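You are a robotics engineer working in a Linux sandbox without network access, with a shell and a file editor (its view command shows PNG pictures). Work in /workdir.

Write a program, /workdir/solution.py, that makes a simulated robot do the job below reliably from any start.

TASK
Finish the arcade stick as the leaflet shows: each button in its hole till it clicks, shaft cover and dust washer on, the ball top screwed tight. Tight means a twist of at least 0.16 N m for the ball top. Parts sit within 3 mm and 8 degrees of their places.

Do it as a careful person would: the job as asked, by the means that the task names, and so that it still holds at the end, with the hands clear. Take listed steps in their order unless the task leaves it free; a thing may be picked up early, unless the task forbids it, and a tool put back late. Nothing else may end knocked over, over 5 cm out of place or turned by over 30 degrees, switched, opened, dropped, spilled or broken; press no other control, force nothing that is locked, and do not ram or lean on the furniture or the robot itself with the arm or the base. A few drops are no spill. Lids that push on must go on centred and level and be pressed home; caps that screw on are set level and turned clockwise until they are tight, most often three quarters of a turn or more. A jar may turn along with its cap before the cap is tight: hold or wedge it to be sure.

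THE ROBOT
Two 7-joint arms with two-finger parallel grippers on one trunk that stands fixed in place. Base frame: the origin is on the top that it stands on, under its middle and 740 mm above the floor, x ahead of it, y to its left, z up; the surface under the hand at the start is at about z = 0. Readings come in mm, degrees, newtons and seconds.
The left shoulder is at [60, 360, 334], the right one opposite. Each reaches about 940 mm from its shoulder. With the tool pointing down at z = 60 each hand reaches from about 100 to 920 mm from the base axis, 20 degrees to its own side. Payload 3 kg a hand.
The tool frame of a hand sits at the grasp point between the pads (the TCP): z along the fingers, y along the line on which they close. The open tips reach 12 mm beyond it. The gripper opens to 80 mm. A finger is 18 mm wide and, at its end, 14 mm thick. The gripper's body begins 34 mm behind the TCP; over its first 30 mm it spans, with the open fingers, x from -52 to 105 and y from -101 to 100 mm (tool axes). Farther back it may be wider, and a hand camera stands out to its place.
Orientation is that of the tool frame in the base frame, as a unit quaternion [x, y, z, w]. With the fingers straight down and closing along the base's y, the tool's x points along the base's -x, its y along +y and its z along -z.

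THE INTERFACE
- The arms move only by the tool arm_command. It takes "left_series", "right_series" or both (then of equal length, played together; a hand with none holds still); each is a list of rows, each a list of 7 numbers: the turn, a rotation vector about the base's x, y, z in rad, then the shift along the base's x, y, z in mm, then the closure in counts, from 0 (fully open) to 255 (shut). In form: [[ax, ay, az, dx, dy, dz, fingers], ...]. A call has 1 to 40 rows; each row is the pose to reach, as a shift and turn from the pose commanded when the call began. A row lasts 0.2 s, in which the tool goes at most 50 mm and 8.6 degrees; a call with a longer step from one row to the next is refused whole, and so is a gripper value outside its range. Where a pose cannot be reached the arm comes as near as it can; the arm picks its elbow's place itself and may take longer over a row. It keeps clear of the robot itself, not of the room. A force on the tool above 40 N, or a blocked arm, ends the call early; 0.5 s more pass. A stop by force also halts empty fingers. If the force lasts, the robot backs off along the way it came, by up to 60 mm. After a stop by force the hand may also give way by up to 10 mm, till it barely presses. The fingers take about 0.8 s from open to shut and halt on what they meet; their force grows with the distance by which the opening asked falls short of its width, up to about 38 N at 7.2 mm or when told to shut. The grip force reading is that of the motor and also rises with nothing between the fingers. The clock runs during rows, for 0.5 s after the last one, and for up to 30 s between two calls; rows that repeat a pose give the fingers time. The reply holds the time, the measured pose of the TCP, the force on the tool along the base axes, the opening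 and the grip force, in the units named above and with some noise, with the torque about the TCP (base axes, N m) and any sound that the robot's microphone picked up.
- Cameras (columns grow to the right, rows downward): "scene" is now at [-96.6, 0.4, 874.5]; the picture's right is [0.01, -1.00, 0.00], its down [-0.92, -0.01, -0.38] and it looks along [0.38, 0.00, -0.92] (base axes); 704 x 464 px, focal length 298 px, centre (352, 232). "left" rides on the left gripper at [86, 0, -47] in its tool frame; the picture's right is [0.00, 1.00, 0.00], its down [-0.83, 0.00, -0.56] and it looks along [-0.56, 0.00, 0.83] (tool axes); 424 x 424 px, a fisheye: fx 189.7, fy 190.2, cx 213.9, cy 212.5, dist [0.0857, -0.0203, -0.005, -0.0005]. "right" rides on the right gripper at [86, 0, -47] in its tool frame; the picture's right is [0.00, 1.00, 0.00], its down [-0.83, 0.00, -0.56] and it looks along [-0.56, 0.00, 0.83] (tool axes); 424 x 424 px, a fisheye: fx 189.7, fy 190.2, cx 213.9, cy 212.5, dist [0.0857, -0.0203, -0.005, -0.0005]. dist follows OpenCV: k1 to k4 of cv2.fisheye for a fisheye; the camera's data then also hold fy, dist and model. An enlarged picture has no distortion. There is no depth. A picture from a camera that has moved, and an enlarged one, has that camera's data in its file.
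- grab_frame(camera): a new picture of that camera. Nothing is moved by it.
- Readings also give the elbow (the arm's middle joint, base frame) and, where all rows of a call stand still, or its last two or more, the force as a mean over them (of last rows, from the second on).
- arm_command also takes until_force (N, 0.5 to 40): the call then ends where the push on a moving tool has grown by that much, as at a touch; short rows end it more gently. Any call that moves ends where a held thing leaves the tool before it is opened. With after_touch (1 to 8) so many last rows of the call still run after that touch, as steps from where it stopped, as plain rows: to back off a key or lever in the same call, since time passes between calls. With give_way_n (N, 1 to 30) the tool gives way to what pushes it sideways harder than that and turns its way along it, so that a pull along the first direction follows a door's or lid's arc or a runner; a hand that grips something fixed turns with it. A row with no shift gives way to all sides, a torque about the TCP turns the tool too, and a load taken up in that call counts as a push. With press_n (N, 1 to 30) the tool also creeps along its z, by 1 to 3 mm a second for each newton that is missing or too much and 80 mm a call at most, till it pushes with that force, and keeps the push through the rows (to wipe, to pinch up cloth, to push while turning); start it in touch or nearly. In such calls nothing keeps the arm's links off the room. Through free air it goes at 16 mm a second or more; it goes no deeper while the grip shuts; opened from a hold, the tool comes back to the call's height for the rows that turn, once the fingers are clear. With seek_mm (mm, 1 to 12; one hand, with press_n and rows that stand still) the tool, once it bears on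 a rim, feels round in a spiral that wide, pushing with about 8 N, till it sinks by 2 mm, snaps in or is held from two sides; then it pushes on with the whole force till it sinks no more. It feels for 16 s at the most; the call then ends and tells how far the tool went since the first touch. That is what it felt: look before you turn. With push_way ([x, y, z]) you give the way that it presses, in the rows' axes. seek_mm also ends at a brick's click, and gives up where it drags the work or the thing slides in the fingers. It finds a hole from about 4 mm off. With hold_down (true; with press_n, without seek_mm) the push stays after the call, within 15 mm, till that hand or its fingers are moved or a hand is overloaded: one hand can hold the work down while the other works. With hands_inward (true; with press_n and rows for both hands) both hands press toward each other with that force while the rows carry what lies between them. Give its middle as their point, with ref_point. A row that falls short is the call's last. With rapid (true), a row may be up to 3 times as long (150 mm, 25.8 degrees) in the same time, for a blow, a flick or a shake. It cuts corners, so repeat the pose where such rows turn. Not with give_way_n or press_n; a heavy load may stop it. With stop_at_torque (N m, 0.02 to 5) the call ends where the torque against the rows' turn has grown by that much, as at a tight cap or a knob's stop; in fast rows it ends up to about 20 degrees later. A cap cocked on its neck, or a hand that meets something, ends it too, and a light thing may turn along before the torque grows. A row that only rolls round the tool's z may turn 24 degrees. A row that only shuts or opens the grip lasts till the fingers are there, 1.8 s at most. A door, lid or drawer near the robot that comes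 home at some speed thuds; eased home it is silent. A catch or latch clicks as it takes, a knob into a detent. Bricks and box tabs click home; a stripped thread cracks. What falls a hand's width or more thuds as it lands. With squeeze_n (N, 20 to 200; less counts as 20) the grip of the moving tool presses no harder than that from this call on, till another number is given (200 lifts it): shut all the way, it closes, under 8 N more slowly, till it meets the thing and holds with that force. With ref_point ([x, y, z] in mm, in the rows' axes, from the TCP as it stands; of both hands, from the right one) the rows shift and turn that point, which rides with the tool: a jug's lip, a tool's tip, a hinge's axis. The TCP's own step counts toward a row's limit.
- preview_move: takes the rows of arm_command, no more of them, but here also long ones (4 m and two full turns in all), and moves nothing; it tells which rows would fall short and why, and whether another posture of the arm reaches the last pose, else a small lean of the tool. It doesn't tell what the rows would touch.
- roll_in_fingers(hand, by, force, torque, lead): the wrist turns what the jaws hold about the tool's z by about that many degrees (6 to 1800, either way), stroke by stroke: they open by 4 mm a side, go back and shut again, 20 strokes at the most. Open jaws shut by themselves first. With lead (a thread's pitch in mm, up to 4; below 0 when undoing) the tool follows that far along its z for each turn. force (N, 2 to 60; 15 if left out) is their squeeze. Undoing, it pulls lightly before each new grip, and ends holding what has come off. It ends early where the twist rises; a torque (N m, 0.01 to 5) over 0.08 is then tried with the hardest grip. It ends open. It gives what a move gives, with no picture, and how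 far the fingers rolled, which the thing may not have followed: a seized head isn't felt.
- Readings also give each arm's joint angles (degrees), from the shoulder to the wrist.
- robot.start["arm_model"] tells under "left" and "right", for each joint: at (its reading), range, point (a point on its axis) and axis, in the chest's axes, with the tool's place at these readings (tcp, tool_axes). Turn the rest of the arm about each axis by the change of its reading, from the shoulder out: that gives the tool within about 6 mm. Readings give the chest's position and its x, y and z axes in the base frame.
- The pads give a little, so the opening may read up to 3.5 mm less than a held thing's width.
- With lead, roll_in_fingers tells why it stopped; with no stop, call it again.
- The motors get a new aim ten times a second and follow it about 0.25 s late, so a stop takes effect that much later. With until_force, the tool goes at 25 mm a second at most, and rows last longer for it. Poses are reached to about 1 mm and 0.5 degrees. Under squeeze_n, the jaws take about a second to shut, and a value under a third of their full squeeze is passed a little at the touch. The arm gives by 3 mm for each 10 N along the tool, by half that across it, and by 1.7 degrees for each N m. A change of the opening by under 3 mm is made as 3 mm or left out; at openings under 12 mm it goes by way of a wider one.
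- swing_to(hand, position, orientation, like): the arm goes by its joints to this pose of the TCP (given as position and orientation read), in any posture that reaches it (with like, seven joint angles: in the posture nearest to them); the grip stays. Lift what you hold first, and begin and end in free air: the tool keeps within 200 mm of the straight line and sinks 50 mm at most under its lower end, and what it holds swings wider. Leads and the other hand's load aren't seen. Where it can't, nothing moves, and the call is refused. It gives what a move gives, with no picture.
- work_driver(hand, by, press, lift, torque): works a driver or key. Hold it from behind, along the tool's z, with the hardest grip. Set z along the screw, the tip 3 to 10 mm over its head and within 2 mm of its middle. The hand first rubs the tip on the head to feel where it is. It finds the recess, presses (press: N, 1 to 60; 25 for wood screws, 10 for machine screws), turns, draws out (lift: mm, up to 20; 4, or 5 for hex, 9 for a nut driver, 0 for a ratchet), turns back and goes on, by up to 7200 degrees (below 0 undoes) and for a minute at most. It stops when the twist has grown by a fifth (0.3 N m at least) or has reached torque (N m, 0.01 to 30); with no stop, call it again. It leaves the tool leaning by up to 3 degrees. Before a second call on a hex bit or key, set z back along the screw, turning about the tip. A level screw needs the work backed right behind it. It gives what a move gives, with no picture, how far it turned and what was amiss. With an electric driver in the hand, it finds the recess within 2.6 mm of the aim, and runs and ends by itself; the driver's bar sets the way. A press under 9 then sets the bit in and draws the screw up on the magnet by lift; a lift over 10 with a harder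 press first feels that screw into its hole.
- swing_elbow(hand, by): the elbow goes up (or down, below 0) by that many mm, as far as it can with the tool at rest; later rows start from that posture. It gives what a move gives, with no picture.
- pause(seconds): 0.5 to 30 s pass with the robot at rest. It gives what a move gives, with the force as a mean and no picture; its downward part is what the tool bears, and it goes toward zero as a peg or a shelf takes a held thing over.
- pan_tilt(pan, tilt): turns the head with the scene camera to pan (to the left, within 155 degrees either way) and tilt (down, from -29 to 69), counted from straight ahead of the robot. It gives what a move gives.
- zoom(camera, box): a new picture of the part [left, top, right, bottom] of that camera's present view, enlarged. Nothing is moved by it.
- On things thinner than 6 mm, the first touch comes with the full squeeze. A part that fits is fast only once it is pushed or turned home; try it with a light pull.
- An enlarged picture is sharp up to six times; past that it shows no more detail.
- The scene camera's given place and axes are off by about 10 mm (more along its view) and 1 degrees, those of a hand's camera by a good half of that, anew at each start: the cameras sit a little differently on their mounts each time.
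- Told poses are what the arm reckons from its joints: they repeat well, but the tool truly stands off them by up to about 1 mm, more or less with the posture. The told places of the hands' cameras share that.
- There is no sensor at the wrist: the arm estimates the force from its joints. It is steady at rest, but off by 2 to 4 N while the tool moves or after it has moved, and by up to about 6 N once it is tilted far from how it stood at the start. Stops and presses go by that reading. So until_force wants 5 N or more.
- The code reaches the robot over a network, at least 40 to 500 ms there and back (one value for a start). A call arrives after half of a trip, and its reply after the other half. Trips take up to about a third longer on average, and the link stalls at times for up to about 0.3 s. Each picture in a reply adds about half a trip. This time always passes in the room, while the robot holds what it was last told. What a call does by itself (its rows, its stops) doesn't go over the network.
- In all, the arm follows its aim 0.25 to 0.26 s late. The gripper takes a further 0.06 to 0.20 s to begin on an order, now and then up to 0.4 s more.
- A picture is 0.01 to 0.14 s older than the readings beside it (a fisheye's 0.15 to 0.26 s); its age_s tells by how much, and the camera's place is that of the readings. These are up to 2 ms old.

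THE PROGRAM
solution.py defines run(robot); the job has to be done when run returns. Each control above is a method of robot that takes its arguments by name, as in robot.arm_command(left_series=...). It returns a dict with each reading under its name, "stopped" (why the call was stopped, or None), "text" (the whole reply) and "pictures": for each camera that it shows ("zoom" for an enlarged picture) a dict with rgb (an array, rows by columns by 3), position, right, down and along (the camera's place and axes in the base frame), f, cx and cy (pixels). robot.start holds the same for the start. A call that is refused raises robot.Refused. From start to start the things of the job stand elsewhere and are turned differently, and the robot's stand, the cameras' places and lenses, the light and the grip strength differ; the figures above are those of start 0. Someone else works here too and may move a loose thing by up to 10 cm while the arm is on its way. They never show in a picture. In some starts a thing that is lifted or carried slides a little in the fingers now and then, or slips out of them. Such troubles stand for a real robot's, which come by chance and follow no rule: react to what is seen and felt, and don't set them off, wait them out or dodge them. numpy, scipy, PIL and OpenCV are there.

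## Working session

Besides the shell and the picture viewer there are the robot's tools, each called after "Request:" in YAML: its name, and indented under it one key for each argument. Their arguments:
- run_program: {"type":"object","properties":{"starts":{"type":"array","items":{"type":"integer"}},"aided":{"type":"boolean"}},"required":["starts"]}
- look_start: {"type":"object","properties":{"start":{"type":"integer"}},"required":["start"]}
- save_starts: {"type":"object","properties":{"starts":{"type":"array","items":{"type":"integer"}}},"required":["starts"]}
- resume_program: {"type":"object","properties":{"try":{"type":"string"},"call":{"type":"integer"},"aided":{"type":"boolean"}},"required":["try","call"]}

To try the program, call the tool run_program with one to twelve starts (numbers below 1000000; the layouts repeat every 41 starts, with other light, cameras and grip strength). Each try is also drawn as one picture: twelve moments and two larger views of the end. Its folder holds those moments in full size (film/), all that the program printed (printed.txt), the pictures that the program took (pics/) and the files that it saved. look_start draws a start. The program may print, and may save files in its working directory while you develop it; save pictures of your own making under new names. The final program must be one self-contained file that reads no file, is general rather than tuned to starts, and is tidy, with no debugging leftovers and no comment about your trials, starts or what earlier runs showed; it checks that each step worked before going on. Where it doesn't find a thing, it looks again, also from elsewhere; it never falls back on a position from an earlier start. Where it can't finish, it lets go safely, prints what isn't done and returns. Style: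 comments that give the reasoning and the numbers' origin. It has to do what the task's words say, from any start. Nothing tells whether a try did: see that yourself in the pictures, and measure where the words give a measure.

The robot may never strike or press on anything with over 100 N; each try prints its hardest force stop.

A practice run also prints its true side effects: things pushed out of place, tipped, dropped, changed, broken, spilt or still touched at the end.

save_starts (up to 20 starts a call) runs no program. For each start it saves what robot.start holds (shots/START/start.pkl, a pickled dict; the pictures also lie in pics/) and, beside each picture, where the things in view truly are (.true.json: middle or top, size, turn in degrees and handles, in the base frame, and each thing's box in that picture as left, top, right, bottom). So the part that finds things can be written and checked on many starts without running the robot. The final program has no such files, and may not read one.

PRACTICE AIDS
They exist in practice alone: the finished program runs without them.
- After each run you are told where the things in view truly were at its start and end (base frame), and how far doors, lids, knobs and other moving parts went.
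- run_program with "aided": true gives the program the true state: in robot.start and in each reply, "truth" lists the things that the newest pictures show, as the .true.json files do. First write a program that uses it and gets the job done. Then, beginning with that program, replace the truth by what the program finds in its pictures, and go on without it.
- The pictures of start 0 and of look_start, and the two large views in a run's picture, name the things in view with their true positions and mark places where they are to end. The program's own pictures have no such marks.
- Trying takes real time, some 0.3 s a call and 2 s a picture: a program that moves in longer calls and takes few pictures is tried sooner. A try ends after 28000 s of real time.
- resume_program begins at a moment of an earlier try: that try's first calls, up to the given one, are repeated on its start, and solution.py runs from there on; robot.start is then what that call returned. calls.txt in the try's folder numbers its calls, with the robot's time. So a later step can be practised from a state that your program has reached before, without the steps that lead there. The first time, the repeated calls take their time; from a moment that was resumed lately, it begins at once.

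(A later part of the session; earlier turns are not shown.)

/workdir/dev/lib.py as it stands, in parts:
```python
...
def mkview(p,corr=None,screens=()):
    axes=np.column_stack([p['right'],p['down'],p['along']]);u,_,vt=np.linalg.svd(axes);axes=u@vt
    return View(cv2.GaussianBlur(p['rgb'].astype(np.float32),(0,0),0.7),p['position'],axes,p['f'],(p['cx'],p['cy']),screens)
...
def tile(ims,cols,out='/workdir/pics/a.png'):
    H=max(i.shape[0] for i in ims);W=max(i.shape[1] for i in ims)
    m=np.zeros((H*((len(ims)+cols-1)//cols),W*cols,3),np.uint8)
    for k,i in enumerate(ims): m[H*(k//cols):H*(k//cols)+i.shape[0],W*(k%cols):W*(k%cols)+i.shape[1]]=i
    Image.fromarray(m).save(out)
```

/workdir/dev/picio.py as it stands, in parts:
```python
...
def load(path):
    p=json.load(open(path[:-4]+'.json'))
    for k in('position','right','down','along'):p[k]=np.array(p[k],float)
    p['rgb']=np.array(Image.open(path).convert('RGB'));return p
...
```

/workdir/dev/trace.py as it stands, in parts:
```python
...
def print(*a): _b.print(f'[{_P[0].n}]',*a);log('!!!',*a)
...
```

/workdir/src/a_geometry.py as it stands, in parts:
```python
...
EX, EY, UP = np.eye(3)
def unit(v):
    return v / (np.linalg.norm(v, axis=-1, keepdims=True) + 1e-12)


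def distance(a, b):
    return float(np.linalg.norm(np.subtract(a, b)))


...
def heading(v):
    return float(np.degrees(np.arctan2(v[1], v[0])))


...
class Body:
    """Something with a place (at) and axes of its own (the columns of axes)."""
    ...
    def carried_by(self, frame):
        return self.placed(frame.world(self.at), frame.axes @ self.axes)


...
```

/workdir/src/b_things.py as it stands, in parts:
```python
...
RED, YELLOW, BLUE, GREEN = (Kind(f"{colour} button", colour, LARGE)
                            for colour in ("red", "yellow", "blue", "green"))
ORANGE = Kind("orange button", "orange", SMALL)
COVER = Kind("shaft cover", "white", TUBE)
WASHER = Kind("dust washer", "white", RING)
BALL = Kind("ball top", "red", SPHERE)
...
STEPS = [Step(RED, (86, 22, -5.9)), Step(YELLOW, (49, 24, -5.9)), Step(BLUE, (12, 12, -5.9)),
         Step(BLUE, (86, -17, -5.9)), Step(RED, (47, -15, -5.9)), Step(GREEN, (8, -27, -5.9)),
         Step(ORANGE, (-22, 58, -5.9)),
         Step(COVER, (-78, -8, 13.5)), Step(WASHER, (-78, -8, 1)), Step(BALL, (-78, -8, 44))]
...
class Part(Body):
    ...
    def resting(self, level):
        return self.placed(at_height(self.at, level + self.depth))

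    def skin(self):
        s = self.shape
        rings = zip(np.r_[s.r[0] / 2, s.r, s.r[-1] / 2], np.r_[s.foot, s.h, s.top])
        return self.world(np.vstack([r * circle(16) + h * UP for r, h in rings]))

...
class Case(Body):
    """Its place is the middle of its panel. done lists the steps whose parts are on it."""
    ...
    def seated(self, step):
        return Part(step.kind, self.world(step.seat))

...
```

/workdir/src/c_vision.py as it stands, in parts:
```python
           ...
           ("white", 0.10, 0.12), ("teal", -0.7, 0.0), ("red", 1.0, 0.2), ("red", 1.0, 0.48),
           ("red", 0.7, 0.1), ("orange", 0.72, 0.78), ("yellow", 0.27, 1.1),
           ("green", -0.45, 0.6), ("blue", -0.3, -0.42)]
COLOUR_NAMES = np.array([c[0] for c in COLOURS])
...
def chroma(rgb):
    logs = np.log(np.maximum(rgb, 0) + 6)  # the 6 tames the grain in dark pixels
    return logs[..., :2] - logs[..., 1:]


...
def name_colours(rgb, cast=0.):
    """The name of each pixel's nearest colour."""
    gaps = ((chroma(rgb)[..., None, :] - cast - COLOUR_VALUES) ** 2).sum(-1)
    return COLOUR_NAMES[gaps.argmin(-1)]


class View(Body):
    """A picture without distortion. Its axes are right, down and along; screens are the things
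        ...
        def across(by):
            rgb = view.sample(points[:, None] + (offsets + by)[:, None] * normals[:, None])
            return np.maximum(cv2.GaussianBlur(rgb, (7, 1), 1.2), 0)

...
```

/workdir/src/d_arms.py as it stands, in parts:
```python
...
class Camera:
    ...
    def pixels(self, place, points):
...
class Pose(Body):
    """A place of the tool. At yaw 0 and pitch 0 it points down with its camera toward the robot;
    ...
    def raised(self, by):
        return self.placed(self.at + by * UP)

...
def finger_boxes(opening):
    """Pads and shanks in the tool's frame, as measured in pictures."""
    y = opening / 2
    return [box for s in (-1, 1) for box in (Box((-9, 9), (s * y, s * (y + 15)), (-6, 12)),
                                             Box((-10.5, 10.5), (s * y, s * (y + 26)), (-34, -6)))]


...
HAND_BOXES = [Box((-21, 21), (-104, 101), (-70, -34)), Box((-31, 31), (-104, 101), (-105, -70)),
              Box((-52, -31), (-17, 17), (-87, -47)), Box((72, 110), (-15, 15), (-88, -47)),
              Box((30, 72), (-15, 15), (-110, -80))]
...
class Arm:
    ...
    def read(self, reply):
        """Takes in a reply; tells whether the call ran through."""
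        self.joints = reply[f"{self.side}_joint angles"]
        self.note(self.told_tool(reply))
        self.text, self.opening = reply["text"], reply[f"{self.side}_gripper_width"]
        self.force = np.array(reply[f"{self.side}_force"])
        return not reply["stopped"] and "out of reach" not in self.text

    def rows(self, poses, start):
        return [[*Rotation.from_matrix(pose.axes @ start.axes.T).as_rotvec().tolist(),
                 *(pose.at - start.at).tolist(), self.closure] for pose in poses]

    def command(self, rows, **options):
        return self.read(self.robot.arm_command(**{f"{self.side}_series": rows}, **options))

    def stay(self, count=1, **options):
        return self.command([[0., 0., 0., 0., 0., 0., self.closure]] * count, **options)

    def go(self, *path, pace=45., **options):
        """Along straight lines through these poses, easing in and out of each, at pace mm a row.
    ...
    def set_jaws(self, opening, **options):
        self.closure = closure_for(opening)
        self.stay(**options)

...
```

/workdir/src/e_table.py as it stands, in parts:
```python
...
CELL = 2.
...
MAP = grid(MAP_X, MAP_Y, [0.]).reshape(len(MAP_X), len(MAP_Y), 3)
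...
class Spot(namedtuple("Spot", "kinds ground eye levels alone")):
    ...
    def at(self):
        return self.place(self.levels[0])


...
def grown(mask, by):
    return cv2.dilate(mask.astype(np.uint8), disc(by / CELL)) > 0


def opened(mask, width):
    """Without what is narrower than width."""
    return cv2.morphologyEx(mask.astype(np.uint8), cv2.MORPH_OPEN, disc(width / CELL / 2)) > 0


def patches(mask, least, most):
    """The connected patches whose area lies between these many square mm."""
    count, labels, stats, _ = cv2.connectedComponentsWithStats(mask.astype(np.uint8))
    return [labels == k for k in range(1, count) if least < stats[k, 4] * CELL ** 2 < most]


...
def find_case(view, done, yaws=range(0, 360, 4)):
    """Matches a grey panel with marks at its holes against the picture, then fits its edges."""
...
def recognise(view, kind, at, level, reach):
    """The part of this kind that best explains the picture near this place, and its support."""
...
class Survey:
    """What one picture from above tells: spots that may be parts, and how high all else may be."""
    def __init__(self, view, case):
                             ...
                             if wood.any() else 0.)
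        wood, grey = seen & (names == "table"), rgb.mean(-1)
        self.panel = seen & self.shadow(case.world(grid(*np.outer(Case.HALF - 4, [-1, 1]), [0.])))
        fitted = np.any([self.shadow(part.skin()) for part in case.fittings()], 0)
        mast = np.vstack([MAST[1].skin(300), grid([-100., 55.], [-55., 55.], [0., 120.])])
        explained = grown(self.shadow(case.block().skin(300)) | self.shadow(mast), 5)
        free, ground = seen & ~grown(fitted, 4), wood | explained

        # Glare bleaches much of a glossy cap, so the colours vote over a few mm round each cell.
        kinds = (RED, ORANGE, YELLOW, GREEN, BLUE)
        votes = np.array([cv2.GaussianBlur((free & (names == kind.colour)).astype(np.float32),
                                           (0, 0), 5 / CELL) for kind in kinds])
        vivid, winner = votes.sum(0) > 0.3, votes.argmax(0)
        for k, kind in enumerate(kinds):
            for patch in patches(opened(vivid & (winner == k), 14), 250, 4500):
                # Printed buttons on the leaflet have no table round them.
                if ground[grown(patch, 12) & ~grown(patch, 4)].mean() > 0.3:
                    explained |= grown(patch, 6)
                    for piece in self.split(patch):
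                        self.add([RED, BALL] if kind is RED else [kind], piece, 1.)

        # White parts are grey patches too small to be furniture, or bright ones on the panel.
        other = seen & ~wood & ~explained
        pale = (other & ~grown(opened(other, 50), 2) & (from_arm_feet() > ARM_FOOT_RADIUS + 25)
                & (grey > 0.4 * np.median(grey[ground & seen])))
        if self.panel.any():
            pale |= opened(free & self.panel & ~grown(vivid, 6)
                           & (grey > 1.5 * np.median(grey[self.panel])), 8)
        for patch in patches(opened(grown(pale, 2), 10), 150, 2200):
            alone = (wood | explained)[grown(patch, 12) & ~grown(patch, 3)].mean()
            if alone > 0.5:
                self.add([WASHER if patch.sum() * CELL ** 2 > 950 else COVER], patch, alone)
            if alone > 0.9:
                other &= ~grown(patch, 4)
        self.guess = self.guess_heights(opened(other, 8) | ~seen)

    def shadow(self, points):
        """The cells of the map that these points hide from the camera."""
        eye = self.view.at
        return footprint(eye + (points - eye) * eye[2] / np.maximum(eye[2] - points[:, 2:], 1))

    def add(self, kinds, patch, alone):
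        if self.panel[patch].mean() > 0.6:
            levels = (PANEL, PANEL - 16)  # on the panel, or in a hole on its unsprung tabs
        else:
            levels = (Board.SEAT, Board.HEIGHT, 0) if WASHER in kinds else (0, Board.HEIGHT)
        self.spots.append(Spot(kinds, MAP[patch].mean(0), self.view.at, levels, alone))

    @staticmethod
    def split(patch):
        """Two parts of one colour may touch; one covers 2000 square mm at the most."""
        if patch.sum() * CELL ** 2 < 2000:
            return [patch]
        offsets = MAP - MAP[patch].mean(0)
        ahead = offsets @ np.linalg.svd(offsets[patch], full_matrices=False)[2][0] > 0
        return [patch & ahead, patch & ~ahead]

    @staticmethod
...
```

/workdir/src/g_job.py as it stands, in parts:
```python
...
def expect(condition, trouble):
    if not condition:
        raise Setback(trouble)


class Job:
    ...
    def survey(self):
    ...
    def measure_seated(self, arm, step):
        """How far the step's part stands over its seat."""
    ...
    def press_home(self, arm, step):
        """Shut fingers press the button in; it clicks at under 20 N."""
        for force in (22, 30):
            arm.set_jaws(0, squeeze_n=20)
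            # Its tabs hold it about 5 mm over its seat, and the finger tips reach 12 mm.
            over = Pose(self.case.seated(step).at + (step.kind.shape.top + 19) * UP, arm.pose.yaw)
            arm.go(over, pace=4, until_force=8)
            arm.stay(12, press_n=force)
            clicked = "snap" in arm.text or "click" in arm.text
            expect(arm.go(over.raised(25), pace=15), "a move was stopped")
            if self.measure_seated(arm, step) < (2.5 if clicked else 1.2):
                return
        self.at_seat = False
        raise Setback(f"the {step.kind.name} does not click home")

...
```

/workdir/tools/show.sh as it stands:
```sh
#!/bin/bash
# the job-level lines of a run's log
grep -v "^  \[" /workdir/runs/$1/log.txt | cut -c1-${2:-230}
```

```bash
cd /workdir; tools/show.sh 016_start0 | tail -n +12 | head -75; grep -n "limit at\|short\|reach," runs/016_start0/log.txt | cut -c1-330
```

```text
=== STEP 0 red button
SURVEY red(172,6) red(170,98) red(312,-312) ora(84,92) yel(451,-5) gre(102,-136) blu(259,-253) blu(422,-184) sha(296,225) dus(385,228) dus(477,347) dus(478,389) board [385.1  227.49  -0.  ]
CHOOSE right [171.78   6.16  30.2 ] yaw 45 pitch 0.0 cost 4.4 best 4.4 way [399, 399, 135, 135, 90]
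EXAMINE red button spot off [ 1.78 -0.84  0.5 ] true tilt 0 | found red button [170.9    6.83  14.29] tilt 0.7 off [ 0.9  -0.17  0.29] true tilt 0 [('red', 0, 0.73), ('bal', 0, 0.42)]
CHOOSE right [170.82   6.78  29.99] yaw 45 pitch 0.0 cost 0.8 best 0.8 way [135, 135, 89]
CHOOSE right [ 342.37 -101.01   75.86] yaw 45 pitch 0.9 cost 1.8 best 1.8 way [135, 135, 104]
HELD [ 0.05  0.21 16.2 ] axis [ 0.01  0.   -1.  ] support 0.82 off [ 0.27  0.16 -0.3 ] true tilt 1
CASE [319.38 -15.89  52.5 ] -89.64 moved [-0.43 -0.62 -0.  ] support 0.88
CASE [319.19 -15.66  52.5 ] -89.58 moved [-0.19  0.22 -0.  ] support 0.89
SEATED red button 0.03 off [-0.18 -0.5  -0.4 ] true tilt 0
=== STEP 1 yellow button
SURVEY red(170,98) red(312,-312) ora(84,92) yel(451,-5) gre(101,-136) blu(259,-253) blu(423,-184) sha(296,225) dus(385,228) dus(477,347) dus(478,389) board [385.08 227.42  -0.  ]
CHOOSE right [450.72  -4.91  30.22] yaw 0 pitch -6.0 cost 8.8 best 8.8 way [400, 400, 135, 135, 90]
EXAMINE yellow button spot off [0.93 0.09 0.5 ] true tilt 0 | found yellow button [449.91  -5.43  14.29] tilt 0.9 off [-0.09 -0.43  0.29] true tilt 0 [('yel', 0, 0.68)]
CHOOSE right [449.81  -5.45  30.01] yaw 0 pitch -6.0 cost 3.3 best 3.3 way [135, 135, 90]
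CHOOSE right [342.7  -64.53  76.24] yaw 0 pitch -7.0 cost 1.1 best 1.1 way [135, 135, 105]
HELD [ 0.8   0.04 15.88] axis [-0.09  0.   -1.  ] support 0.89 off [ 0.49 -0.2   0.34] true tilt 1
CASE [319.35 -15.39  52.5 ] -89.55 moved [ 0.15  0.28 -0.  ] support 0.8
CASE [319.39 -15.53  52.5 ] -89.54 moved [ 0.04 -0.14 -0.  ] support 0.86
SEATED yellow button -0.32 off [-0.22 -0.34 -0.4 ] true tilt 0
=== STEP 2 blue button
SURVEY red(170,98) red(312,-312) ora(84,91) gre(102,-136) blu(259,-253) blu(422,-184) sha(296,225) dus(385,228) dus(477,347) dus(478,389) board [385.1  227.45  -0.  ]
CHOOSE right [ 422.45 -184.24   30.2 ] yaw -15 pitch 0.0 cost 2.5 best 2.5 way [400, 400, 200, 200, 90]
EXAMINE blue button spot off [ 1.45 -1.24  0.5 ] true tilt 0 | found blue button [ 421.12 -183.55   14.05] tilt 0.6 off [ 0.12 -0.55  0.05] true tilt 0 [('blu', 0, 0.77)]
CHOOSE right [ 421.04 -183.56   29.75] yaw -30 pitch 0.0 cost 1.5 best 1.5 way [135, 135, 89]
CHOOSE right [330.92 -27.58  75.99] yaw 0 pitch -0.2 cost 3.7 best 3.7 way [135, 135, 104]
HELD [-0.2  -0.08 15.12] axis [ 0.02 -0.01 -1.  ] support 0.75 off [ 0.04 -0.67  0.38] true tilt 1
CASE [319.83 -15.39  52.5 ] -89.6 moved [ 0.44  0.14 -0.  ] support 0.81
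CASE [319.6  -15.07  52.5 ] -89.61 moved [-0.23  0.32 -0.  ] support 0.82
SEATED blue button -0.19 off [-0.32  0.01 -0.4 ] true tilt 0
=== STEP 3 blue button
SURVEY red(170,98) red(312,-312) ora(84,91) gre(102,-136) blu(259,-253) sha(296,225) dus(385,228) dus(477,347) board [385.08 227.45  -0.  ]
CHOOSE left [ 258.57 -252.95   30.2 ] yaw -15 pitch 0.0 cost 4.7 best 4.7 way [399, 399, 135, 135, 90]
EXAMINE blue button spot off [ 4.57 -3.95  0.5 ] true tilt 0 | found blue button [ 253.97 -248.88   14.04] tilt 0.9 off [-0.03  0.12  0.04] true tilt 0 [('blu', 0, 0.84)]
CHOOSE left [ 253.85 -248.9    29.74] yaw -15 pitch 0.0 cost 1.2 best 1.2 way [135, 135, 89]
CHOOSE left [ 303.42 -101.33   75.93] yaw -15 pitch 0.6 cost 1.8 best 1.8 way [135, 135, 104]
HELD [ 0.59 -0.24 15.2 ] axis [ 0.02 -0.01 -1.  ] support 0.79 off [-0.81 -0.45  0.31] true tilt 1
CASE [318.83 -15.23  52.5 ] -89.71 moved [-0.77 -0.16 -0.  ] support 0.83
HELD [ 0.71 -0.27 15.15] axis [ 0.03 -0.   -1.  ] support 0.77 off [-0.44 -0.24 -0.04] true tilt 1
CASE [319.22 -15.25  52.5 ] -89.79 moved [ 0.4  -0.02 -0.  ] support 0.82
CASE [319.24 -15.01  52.5 ] -89.85 moved [0.02 0.24 0.  ] support 0.83
SEATED blue button -0.34 off [-0.54 -0.05 -0.4 ] true tilt 0
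=== STEP 4 red button
SURVEY red(170,98) red(312,-312) ora(84,91) gre(101,-136) sha(296,225) dus(385,228) dus(477,347) dus(478,389) board [385.01 227.49  -0.  ]
CHOOSE left [ 311.73 -311.61   30.22] yaw -60 pitch -6.0 cost 8.2 best 8.2 way [400, 300, 90]
EXAMINE red button spot off [ 1.84 -2.79  0.5 ] true tilt 0 | found red button [ 309.56 -309.45   14.06] tilt 0.6 off [-0.44 -0.45  0.06] true tilt 0 [('red', 0, 0.76), ('bal', 0, 0.41)]
CHOOSE left [ 309.53 -309.3    29.78] yaw -60 pitch -6.0 cost 3.5 best 3.5 way [135, 135, 89]
CHOOSE left [304.35 -61.96  75.57] yaw -60 pitch -6.5 cost 1.6 best 1.6 way [135, 135, 104]
HELD [ 1.02 -0.34 15.77] axis [-0.12  0.   -0.99] support 0.81 off [ 0.21 -0.66 -0.38] true tilt 1
CASE [319.15 -14.84  52.5 ] -89.75 moved [-0.09  0.16 -0.  ] support 0.75
CASE [319.22 -14.83  52.5 ] -89.73 moved [0.08 0.01 0.  ] support 0.78
SEATED red button -0.29 off [-0.56  0.1  -0.4 ] true tilt 0
=== STEP 5 green button
SURVEY red(170,98) ora(84,91) gre(101,-136) sha(296,225) dus(385,228) dus(477,347) dus(478,389) board [384.97 227.48  -0.  ]
CHOOSE left [ 101.52 -136.19   30.28] yaw -30 pitch 12.0 cost 9.4 best 9.4 way [400, 400, 135, 135, 90]
EXAMINE green button spot off [ 1.13 -1.97  0.5 ] true tilt 0 | found green button [  99.85 -133.43   14.23] tilt 0.7 off [-0.15  0.57  0.23] true tilt 0 [('gre', 0, 0.77)]
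CHOOSE left [ 100.15 -133.69   30.01] yaw -30 pitch 12.0 cost 6.4 best 6.4 way [135, 135, 90]
CHOOSE left [292.46 -23.17  76.15] yaw -30 pitch 12.4 cost 2.4 best 2.4 way [135, 135, 135, 135, 105]
HELD [-3.64 -0.41 15.66] axis [ 0.21 -0.   -0.98] support 0.79 off [-0.48  0.42 -0.58] true tilt 1
CASE [319.65 -14.92  52.5 ] -89.77 moved [ 0.42 -0.09  0.  ] support 0.75
CASE [319.58 -14.88  52.5 ] -89.62 moved [-0.07  0.04  0.  ] support 0.75
SEATED green button -0.35 off [-0.37 -0.06 -0.4 ] true tilt 0
=== STEP 6 orange button
SURVEY red(170,98) ora(84,91) sha(296,225) dus(385,228) dus(477,347) dus(478,389) board [384.97 227.49  -0.  ]
CHOOSE right [85.8  91.92 30.75] yaw 15 pitch 36.0 cost 52.0 best 47.7 way [400, 400, 200, 200, 90]
EXAMINE orange button spot off [0.01 0.44 0.5 ] true tilt 0 | found orange button [84.26 91.65 14.31] tilt 1.0 off [0.26 0.65 0.31] true tilt 0 [('ora', 0, 0.81)]
CHOOSE right [85.92 92.08 30.55] yaw 15 pitch 36.0 cost 48.6 best 44.4 way [135, 135, 90]
CHOOSE right [ 315.6  -303.12   30.99] yaw 30 pitch 37.0 cost 2.7 best 2.7 way [200, 200, 200, 200, 60]
=== STEP 6 orange button
SURVEY red(170,98) sha(296,225) sha(318,-308) dus(385,228) dus(477,347) dus(478,389) board [385.08 227.45  -0.  ]
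!!! Setback: no orange button is to be seen
=== STEP 6 orange button
SURVEY red(170,98) sha(296,225) sha(318,-308) dus(385,228) dus(477,347) dus(478,389) board [385.09 227.48  -0.  ]
!!! Setback: no orange button is to be seen
=== STEP 6 orange button
41:  [31] preview r right hand would fall short: row 9, 10, 11 (row 9: joint 2, 7 at its end (1 is at the shoulder); short by 34.0 mm and 111.0 degrees; another posture o
42:  [32] preview r right hand would fall short: row 9, 10, 11 (row 9: joint 2, 7 at its end (1 is at the shoulder); short by 33.0 mm and 111.0 degrees; another posture o
43:  [33] preview r right hand would fall short: row 8, 9 (row 8: joint 2, 7 at its end (1 is at the shoulder); short by 34.0 mm and 113.0 degrees; another posture of the
76:  [57] 111.8s arm r 12 {'press_n': 22} at [341.6, -101.8, 73.9] f [-1.7, 1.3, -0.1] tz -0.01 w 0.0 right joints allow a turn about the tool's z of: [110.0, -250.0] | heard: snap | stopped in row 3 (right hand): the force on the tool passed its limit at 40 N (the readings are from after the stop); the commanded pose is now the
111:  [82] 154.8s arm r 12 {'press_n': 22} at [343.5, -63.9, 73.1] f [-2.0, 0.9, 0.2] tz 0.07 w 0.0 right joints allow a turn about the tool's z of: [120.0, -240.0] | heard: snap | stopped in row 4 (right hand): the force on the tool passed its limit at 40 N (the readings are from after the stop); the commanded pose is now the m
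146:  [107] 199.7s arm r 12 {'press_n': 22} at [331.7, -27.7, 73.3] f [-1.4, 1.1, 1.4] tz 0.05 w 0.0 right joints allow a turn about the tool's z of: [110.0, -250.0] | heard: snap | stopped in row 4 (right hand): the force on the tool passed its limit at 40 N (the readings are from after the stop); the commanded pose is now the 
268:  [193] preview r right hand would fall short: row 9, 10, 11, 12, 13 (row 9: the arm would meet the robot's body; short by 19.0 mm and 64.0 degrees; another posture of 
269:  [194] preview r right hand would fall short: row 9, 10, 11, 12, 13 (row 9: the arm would meet the robot's body; short by 18.0 mm and 63.0 degrees; another posture of 
270:  [195] preview r right hand would fall short: row 9, 10, 11, 12, 13 (row 9: joint 2, 7 at its end (1 is at the shoulder); short by 15.0 mm and 48.0 degrees; another po
271:  [196] preview r right hand would fall short: row 9, 10, 11, 12, 13, 14 (row 9: the arm would meet the robot's body; short by 14.0 mm and 54.0 degrees; another posture
272:  [197] preview r right hand would fall short: row 9, 10, 11, 12, 13, 14 (row 9: the arm would meet the robot's body; short by 14.0 mm and 53.0 degrees; another posture
273:  [198] preview r right hand would fall short: row 9, 10, 11, 12, 13, 14 (row 9: joint 2, 7 at its end (1 is at the shoulder); short by 11.0 mm and 36.0 degrees; anothe
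280:  [203] preview r right hand would fall short: row 9, 10, 11, 12 (row 9: joint 2, 7 at its end (1 is at the shoulder); short by 0.0 mm and 39.0 degrees; another posture
281:  [204] preview r right hand would fall short: row 9, 10, 11, 12 (row 9: joint 7 at its end (1 is at the shoulder); short by 0.0 mm and 39.0 degrees; another posture of
282:  [205] preview r right hand would fall short: row 9, 10, 11, 12 (row 9: joint 7 at its end (1 is at the shoulder); short by 0.0 mm and 40.0 degrees; another posture of
283:  [206] preview r right hand would fall short: row 9, 10, 11, 12, 13 (row 9: the arm would meet the robot's body; short by 0.0 mm and 40.0 degrees; another posture of t
284:  [207] preview r right hand would fall short: row 9, 10, 11, 12, 13 (row 9: joint 7 at its end (1 is at the shoulder); short by 0.0 mm and 39.0 degrees; another postur
285:  [208] preview r right hand would fall short: row 9, 10, 11, 12, 13 (row 9: joint 7 at its end (1 is at the shoulder); short by 0.0 mm and 38.0 degrees; another postur
```

View /workdir/runs/016_start0/film.png

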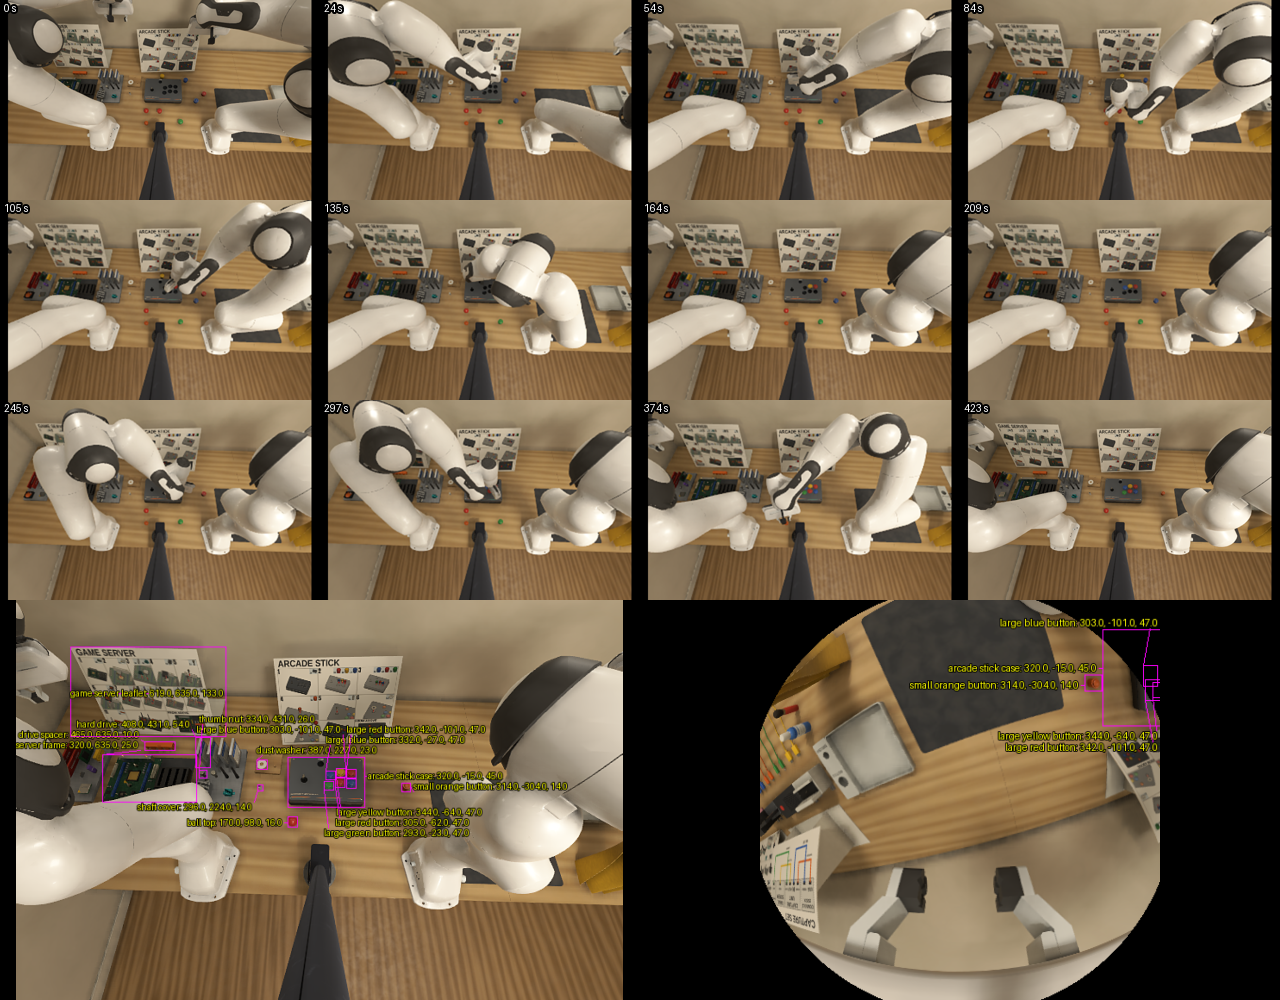

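```bash
cd /workdir; cat >> dev/lib.py <<'E'
def calls(run):
    f=open(f'/workdir/runs/{run}/calls.pkl','rb');out=[]
    while True:
        try: out.append(pickle.load(f))
        except EOFError: return out
KINDS={k.name:k for k in(RED,YELLOW,BLUE,GREEN,ORANGE,COVER,WASHER,BALL)}
def views(run):
    f=open(f'/workdir/runs/{run}/views.pkl','rb');out={}
    while True:
        try: d=pickle.load(f)
        except EOFError: return out
        tool=Body(*d['tool'][1:3]);d['tool']=tool
        d['case']=Case(d['case'][1],heading(d['case'][2][:,0]),STEPS[:d['done']])
        d['view']=View(d['rgb'].astype(np.float32),d['at'],d['axes'],d['f'],d['c'],[b.carried_by(tool) for b in finger_boxes(d['opening'])+HAND_BOXES[:1]]);out[d['n']]=d
E
python3 - <<'E'
exec(open('dev/lib.py').read())
C=calls('016_start0')
for k,(n,kw,r) in enumerate(C):
    if n=='arm_command':
        for s in('left','right'):
            if s+'_series' in kw and abs(r[s+'_position'][1])>650: print(k,s,r[s+'_joint angles'],r[s+'_elbow'])
Z=[r['pictures']['zoom'] for n,kw,r in C if n=='zoom' and kw['camera']=='scene']
v=mkview(Z[-1]);p=v.pixels(np.array([320,-312,14.])).astype(int)
crop=v.rgb[p[1]-25:p[1]+25,p[0]-25:p[0]+25];N=name_colours(crop)
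pal=dict(table=(90,60,30),white=(200,200,200),teal=(0,200,200),red=(255,0,0),orange=(255,140,0),yellow=(255,255,0),green=(0,255,0),blue=(0,0,255))
im2=np.array([[pal[x] for x in r] for r in N],np.uint8)
tile([Z[-1]['rgb'],cv2.resize(np.vstack([crop.astype(np.uint8),im2]),(232,464),interpolation=cv2.INTER_NEAREST)],2)
print(chroma(crop[20:30:2,20:30:2]).round(2).reshape(5,-1))
E
sed -n 66,80p runs/016_start0/log.txt | cut -c1-200; grep -n "press_n" runs/016_start0/log.txt | cut -c1-130
```

```text
1 left [-15.2, -31.9, -27.7, 136.1, -14.7, 73.3, -15.0] [-52.0, 369.0, 641.2]
2 right [-14.6, -32.2, -28.2, 136.2, -15.3, 73.2, -14.7] [-52.8, -371.0, 640.1]
17 left [9.9, -43.0, -46.0, 134.7, -29.7, 79.7, -1.2] [-100.9, 448.0, 604.1]
34 right [-43.3, -27.8, -4.1, 136.4, -2.1, 71.5, -26.1] [2.0, -313.0, 651.9]
35 right [-43.3, -27.8, -4.1, 136.5, -2.1, 71.5, -26.2] [2.0, -313.0, 651.9]
61 right [-57.7, -28.1, 8.3, 136.4, 4.3, 71.6, -31.8] [29.1, -288.9, 651.1]
86 right [-62.7, -28.8, 12.4, 136.6, 6.5, 71.6, -33.7] [38.0, -279.8, 650.0]
111 right [-61.4, -28.5, 11.4, 136.4, 5.9, 71.6, -33.0] [36.0, -282.0, 649.9]
141 left [1.7, -38.1, -40.5, 135.2, -24.2, 77.0, -6.7] [-83.9, 418.0, 620.9]
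166 left [-25.2, -29.6, -19.4, 136.2, -9.7, 72.3, -19.3] [-32.0, 347.2, 647.1]
191 left [-25.4, -29.6, -19.0, 136.3, -10.1, 72.4, -19.1] [-30.9, 346.1, 647.1]
222 right [-65.6, -28.7, 15.1, 136.2, 7.4, 72.0, -34.8] [46.0, -277.0, 648.8]
224 left [-25.4, -29.6, -19.1, 136.3, -10.1, 72.4, -19.2] [-30.9, 347.0, 647.1]
225 right [-65.6, -28.7, 15.1, 136.2, 7.4, 72.0, -34.8] [46.0, -277.0, 648.8]
227 left [-25.4, -29.6, -19.1, 136.3, -10.1, 72.4, -19.2] [-30.9, 347.0, 647.1]
228 right [-65.6, -28.7, 15.1, 136.2, 7.4, 72.0, -34.8] [46.0, -277.0, 648.8]
230 left [-25.4, -29.6, -19.1, 136.3, -10.1, 72.4, -19.2] [-30.9, 347.0, 647.1]
231 right [-65.6, -28.7, 15.1, 136.2, 7.4, 72.0, -34.8] [46.0, -277.0, 648.8]
233 left [-25.4, -29.6, -19.1, 136.3, -10.1, 72.4, -19.2] [-30.9, 347.0, 647.1]
234 right [-65.6, -28.7, 15.1, 136.2, 7.4, 72.0, -34.8] [46.0, -277.0, 648.8]
236 left [-25.4, -29.6, -19.1, 136.3, -10.1, 72.4, -19.2] [-30.9, 347.0, 647.1]
237 right [-65.6, -28.7, 15.1, 136.2, 7.4, 72.0, -34.8] [46.0, -277.0, 648.8]
239 left [-25.4, -29.6, -19.1, 136.3, -10.1, 72.4, -19.2] [-30.9, 347.0, 647.1]
240 right [-65.6, -28.7, 15.1, 136.2, 7.4, 72.0, -34.8] [46.0, -277.0, 648.8]
242 left [-25.4, -29.6, -19.1, 136.3, -10.1, 72.4, -19.2] [-30.9, 347.0, 647.1]
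243 right [-65.6, -28.7, 15.1, 136.2, 7.4, 72.0, -34.8] [46.0, -277.0, 648.8]
245 left [-25.4, -29.6, -19.1, 136.3, -10.1, 72.4, -19.2] [-30.9, 347.0, 647.1]
246 right [-65.6, -28.7, 15.1, 136.2, 7.4, 72.0, -34.8] [46.0, -277.0, 648.8]
[[0.27 0.41 0.37 0.4  0.48 0.34 0.61 0.43 0.71 0.6 ]
 [0.34 0.42 0.46 0.34 0.58 0.38 0.73 0.59 0.69 0.54]
 [0.39 0.42 0.46 0.29 0.63 0.41 0.69 0.52 0.61 0.42]
 [0.48 0.49 0.48 0.28 0.59 0.35 0.68 0.51 0.65 0.47]
 [0.69 0.78 0.6  0.42 0.49 0.26 0.69 0.46 0.63 0.42]]
  [49] zoom {'camera': 'right'}
HELD [ 0.05  0.21 16.2 ] axis [ 0.01  0.   -1.  ] support 0.82 off [ 0.27  0.16 -0.3 ] true tilt 1
CASE [319.38 -15.89  52.5 ] -89.64 moved [-0.43 -0.62 -0.  ] support 0.88
  [50] 100.2s arm r 4  at [341.7, -101.9, 86.6] f [-2.8, 1.5, 1.3] tz 0.05 w 31.6 right joints allow a turn about the tool's z of: [110.0, -250.0]
  [51] 101.4s arm r 3  at [342.9, -102.0, 87.4] f [-3.2, 1.0, 0.0] tz 0.03 w 31.6 right joints allow a turn about the tool's z of: [110.0, -250.0]
  [52] 103.8s arm r 9 {'until_force': 7} at [342.8, -101.0, 76.3] f [-1.4, 3.8, -0.9] tz 0.05 w 31.6 right joints allow a turn about the tool's z of: [110.0, -250.0]
  [53] 104.8s arm r 1  at [342.4, -101.4, 75.9] f [-1.2, 0.6, -0.2] tz 0.06 w 41.7 right joints allow a turn about the tool's z of: [110.0, -250.0]
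  [54] 106.3s arm r 5  at [342.2, -101.2, 101.3] f [-3.4, 0.0, 0.0] tz -0.03 w 41.7 right joints allow a turn about the tool's z of: [110.0, -250.0]
  [55] 108.7s arm r 1 {'squeeze_n': 20} at [342.2, -101.2, 101.1] f [-3.4, 0.0, -0.1] tz -0.02 w 0.0 right joints allow a turn about the tool's z of: [110.0, -250.0]
  [56] 110.7s arm r 7 {'until_force': 8} at [341.8, -102.2, 80.4] f [-2.2, 0.1, -0.5] tz -0.02 w 0.0 right joints allow a turn about the tool's z of: [110.0, -250.0]
  [57] 111.8s arm r 12 {'press_n': 22} at [341.6, -101.8, 73.9] f [-1.7, 1.3, -0.1] tz -0.01 w 0.0 right joints allow a turn about the tool's z of: [110.0, -250.0] | heard: snap | stopped in row 3 (ri
  [58] 113.4s arm r 5  at [341.6, -102.1, 105.0] f [-4.4, 0.8, -1.0] tz -0.03 w 0.0 right joints allow a turn about the tool's z of: [110.0, -250.0]
  [59] zoom {'camera': 'right'}
CASE [319.19 -15.66  52.5 ] -89.58 moved [-0.19  0.22 -0.  ] support 0.89
SEATED red button 0.03 off [-0.18 -0.5  -0.4 ] true tilt 0
76:  [57] 111.8s arm r 12 {'press_n': 22} at [341.6, -101.8, 73.9] f [-1.7, 1.3, -0.1] tz -0.01 w 0.0 right joints allow a turn ab
111:  [82] 154.8s arm r 12 {'press_n': 22} at [343.5, -63.9, 73.1] f [-2.0, 0.9, 0.2] tz 0.07 w 0.0 right joints allow a turn abou
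146:  [107] 199.7s arm r 12 {'press_n': 22} at [331.7, -27.7, 73.3] f [-1.4, 1.1, 1.4] tz 0.05 w 0.0 right joints allow a turn abo
188:  [137] 253.9s arm l 12 {'press_n': 22} at [302.1, -102.3, 73.2] f [-4.0, 4.0, 21.7] tz 0.16 w 0.0 left joints allow a turn ab
223:  [162] 302.3s arm l 12 {'press_n': 22} at [304.6, -62.3, 73.1] f [-3.1, 7.9, 21.8] tz -0.05 w 0.0 left joints allow a turn ab
258:  [187] 353.4s arm l 12 {'press_n': 22} at [293.2, -23.9, 73.1] f [-2.1, 3.9, 20.6] tz 0.0 w 0.0 left joints allow a turn abou
```

View /workdir/pics/a.png

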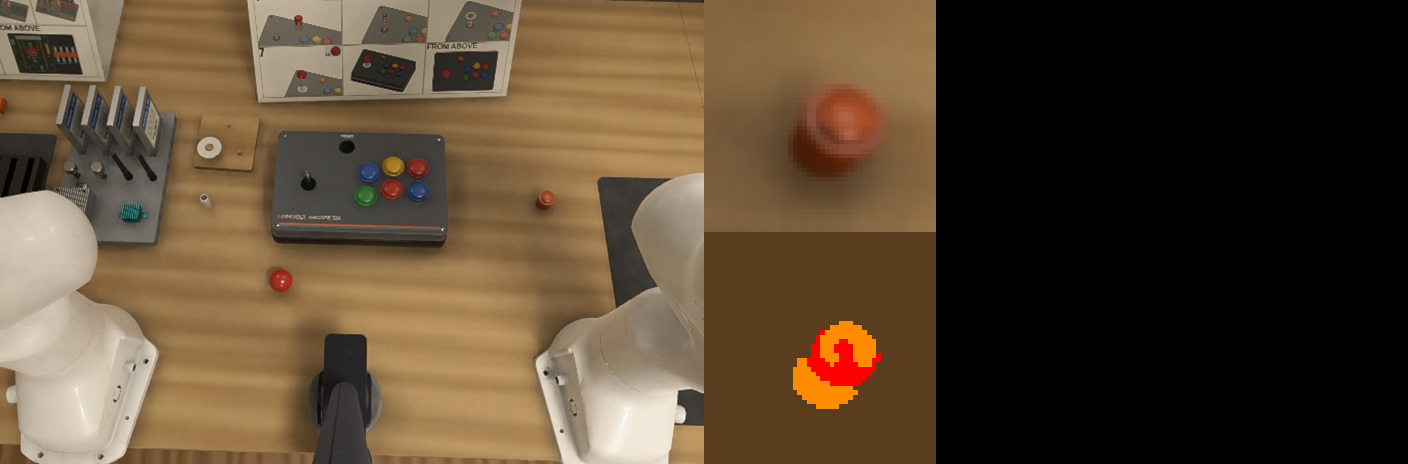

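```bash
cd /workdir; python3 - <<'E'
s=open('src/e_table.py').read()
a=s.index("        # Glare bleaches much");b=s.index("        # White parts are grey")
s=s[:a]+'''        # Glare bleaches much of a glossy cap, so the colours vote over a few mm round each cell.
        # It also blurs the line between red and orange; the shapes tell those apart later.
        families = ((RED, BALL, ORANGE), (YELLOW,), (GREEN,), (BLUE,))
        masks = [free & np.isin(names, [kind.colour for kind in kinds]) for kinds in families]
        votes = np.array([cv2.GaussianBlur(mask.astype(np.float32), (0, 0), 5 / CELL)
                          for mask in masks])
        vivid, winner = votes.sum(0) > 0.3, votes.argmax(0)
        for k, kinds in enumerate(families):
            for patch in patches(opened(vivid & (winner == k), 14), 250, 6000):
                # Printed buttons on the leaflet have no table round them.
                if ground[grown(patch, 12) & ~grown(patch, 4)].mean() > 0.3:
                    explained |= grown(patch, 6)
                    for piece in self.split(patch):
                        self.add(kinds, piece, 1.)

'''+s[b:]
a=s.index("    @staticmethod\n    def split");b=s.index("    @staticmethod\n    def guess_heights")
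s=s[:a]+'''    def split(self, patch):
        """Parts of one colour may touch: a patch much larger than one button is cut across."""
        middle = MAP[patch].mean(0)
        count = int(patch.sum() / self.shadow(Part(RED, middle).resting(0).skin()).sum() + 0.62)
        along = (MAP - middle) @ np.linalg.svd(MAP[patch] - middle, full_matrices=False)[2][0]
        cuts = np.quantile(along[patch], np.linspace(0, 1, max(count, 1) + 1))
        return [patch & (along >= low) & (along <= high) for low, high in zip(cuts, cuts[1:])]

'''+s[b:]
s=s.replace("self.add([WASHER if patch.sum() * CELL ** 2 > 950 else COVER], patch, alone)","self.add((WASHER if patch.sum() * CELL ** 2 > 950 else COVER,), patch, alone)")
open('src/e_table.py','w').write(s)
s=open('src/c_vision.py').read()
s=s.replace('("red", 0.7, 0.1), ("orange", 0.72, 0.78), ("yellow", 0.27, 1.1),\n           ("green"','("red", 0.7, 0.1), ("orange", 0.72, 0.78), ("orange", 0.63, 0.47),\n           ("yellow", 0.27, 1.1), ("green"')
open('src/c_vision.py','w').write(s)
s=open('src/d_arms.py').read()
a=s.index("    def rows(self");b=s.index("    def command(")
s=s[:a]+'''    def rows(self, poses, start):
        rows, last = [], np.zeros(3)
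        for pose in poses:
            vector = Rotation.from_matrix(pose.axes @ start.axes.T).as_rotvec()
            # Past half a turn the vector goes on growing instead of jumping to the other side.
            last = min(vector, vector - 2 * np.pi * unit(vector), key=lambda v: distance(v, last))
            rows.append([*last.tolist(), *(pose.at - start.at).tolist(), self.closure])
        return rows

'''+s[b:]
open('src/d_arms.py','w').write(s)
s=open('src/g_job.py').read()
a=s.index('        """Shut fingers press');b=s.index("            if self.measure_seated(arm, step) < (2.5")
s=s[:a]+'''        """Shut fingers press the button in; it clicks at under 16 N."""
        for force in (20, 30):
            arm.set_jaws(0, squeeze_n=20)
            # The finger tips reach 12 mm, and its tabs hold the button about 5 mm over its seat.
            home = Pose(self.case.seated(step).at + (step.kind.shape.top + 12) * UP, arm.pose.yaw)
            arm.go(home.raised(9), pace=4, until_force=8)
            # The arm gives by 3 mm for each 10 N.
            arm.go(home.raised(-0.3 * force), pace=1.2, until_force=force)
            clicked = "snap" in arm.text or "click" in arm.text
            expect(arm.go(home.raised(32), pace=15), "a move was stopped")
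'''+s[b:]
open('src/g_job.py','w').write(s)
E
cat > dev/t5.py <<'E'
exec(open('dev/lib.py').read())
pics=[(s,)+pickle.load(open(f'runs/013_start{s}/survey.pkl','rb'))[0] for s in (1,4,6,9,10,14,17,18)]
for s,p,T in pics:
    v=mkview(p);c=find_case(v,[]);sv=Survey(v,c);out=[]
    for sp in sv.spots:
        if RED in sp.kinds:
            o=min(T,key=lambda o:distance(o['centre'][:2],sp.at[:2]))
            out.append(o['name'][:9]+' '+' '.join('%.2f'%recognise(v,k,sp.at,0,4)[1] for k in sp.kinds))
    print(s,len([x for x in sv.spots if x.kinds[0].colour!='white']),' | '.join(out))
E
python3 dev/t5.py; dev/build.sh dev/hook.py dev/trace.py
```

```text
1 8 ball top 0.74 0.87 0.31 | large red 0.70 0.70 0.40 | large red 0.87 0.76 0.42 | small ora 0.33 0.30 0.74
4 8 large red 0.92 0.77 0.44 | ball top 0.66 0.83 0.41 | small ora 0.38 0.40 0.91 | large red 0.93 0.71 0.47
6 8 large red 0.65 0.72 0.42 | small ora 0.32 0.27 0.73 | large red 0.76 0.71 0.44 | ball top 0.69 0.88 0.35
9 8 small ora 0.25 0.20 0.79 | ball top 0.66 0.60 0.39 | large red 0.84 0.75 0.51 | large red 0.84 0.74 0.47
10 8 large red 0.86 0.74 0.49 | large red 0.91 0.74 0.51 | small ora 0.39 0.36 0.91 | ball top 0.72 0.83 0.43
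14 8 large red 0.94 0.87 0.43 | ball top 0.73 0.59 0.52 | large red 0.91 0.74 0.49 | small ora 0.37 0.34 0.93
17 8 small ora 0.34 0.24 0.79 | large red 0.76 0.72 0.49 | large red 0.92 0.74 0.47 | ball top 0.65 0.83 0.41
18 8 large red 0.72 0.59 0.46 | large red 0.84 0.77 0.49 | small ora 0.30 0.29 0.88 | ball top 0.65 0.78 0.41
1510 solution.py
```

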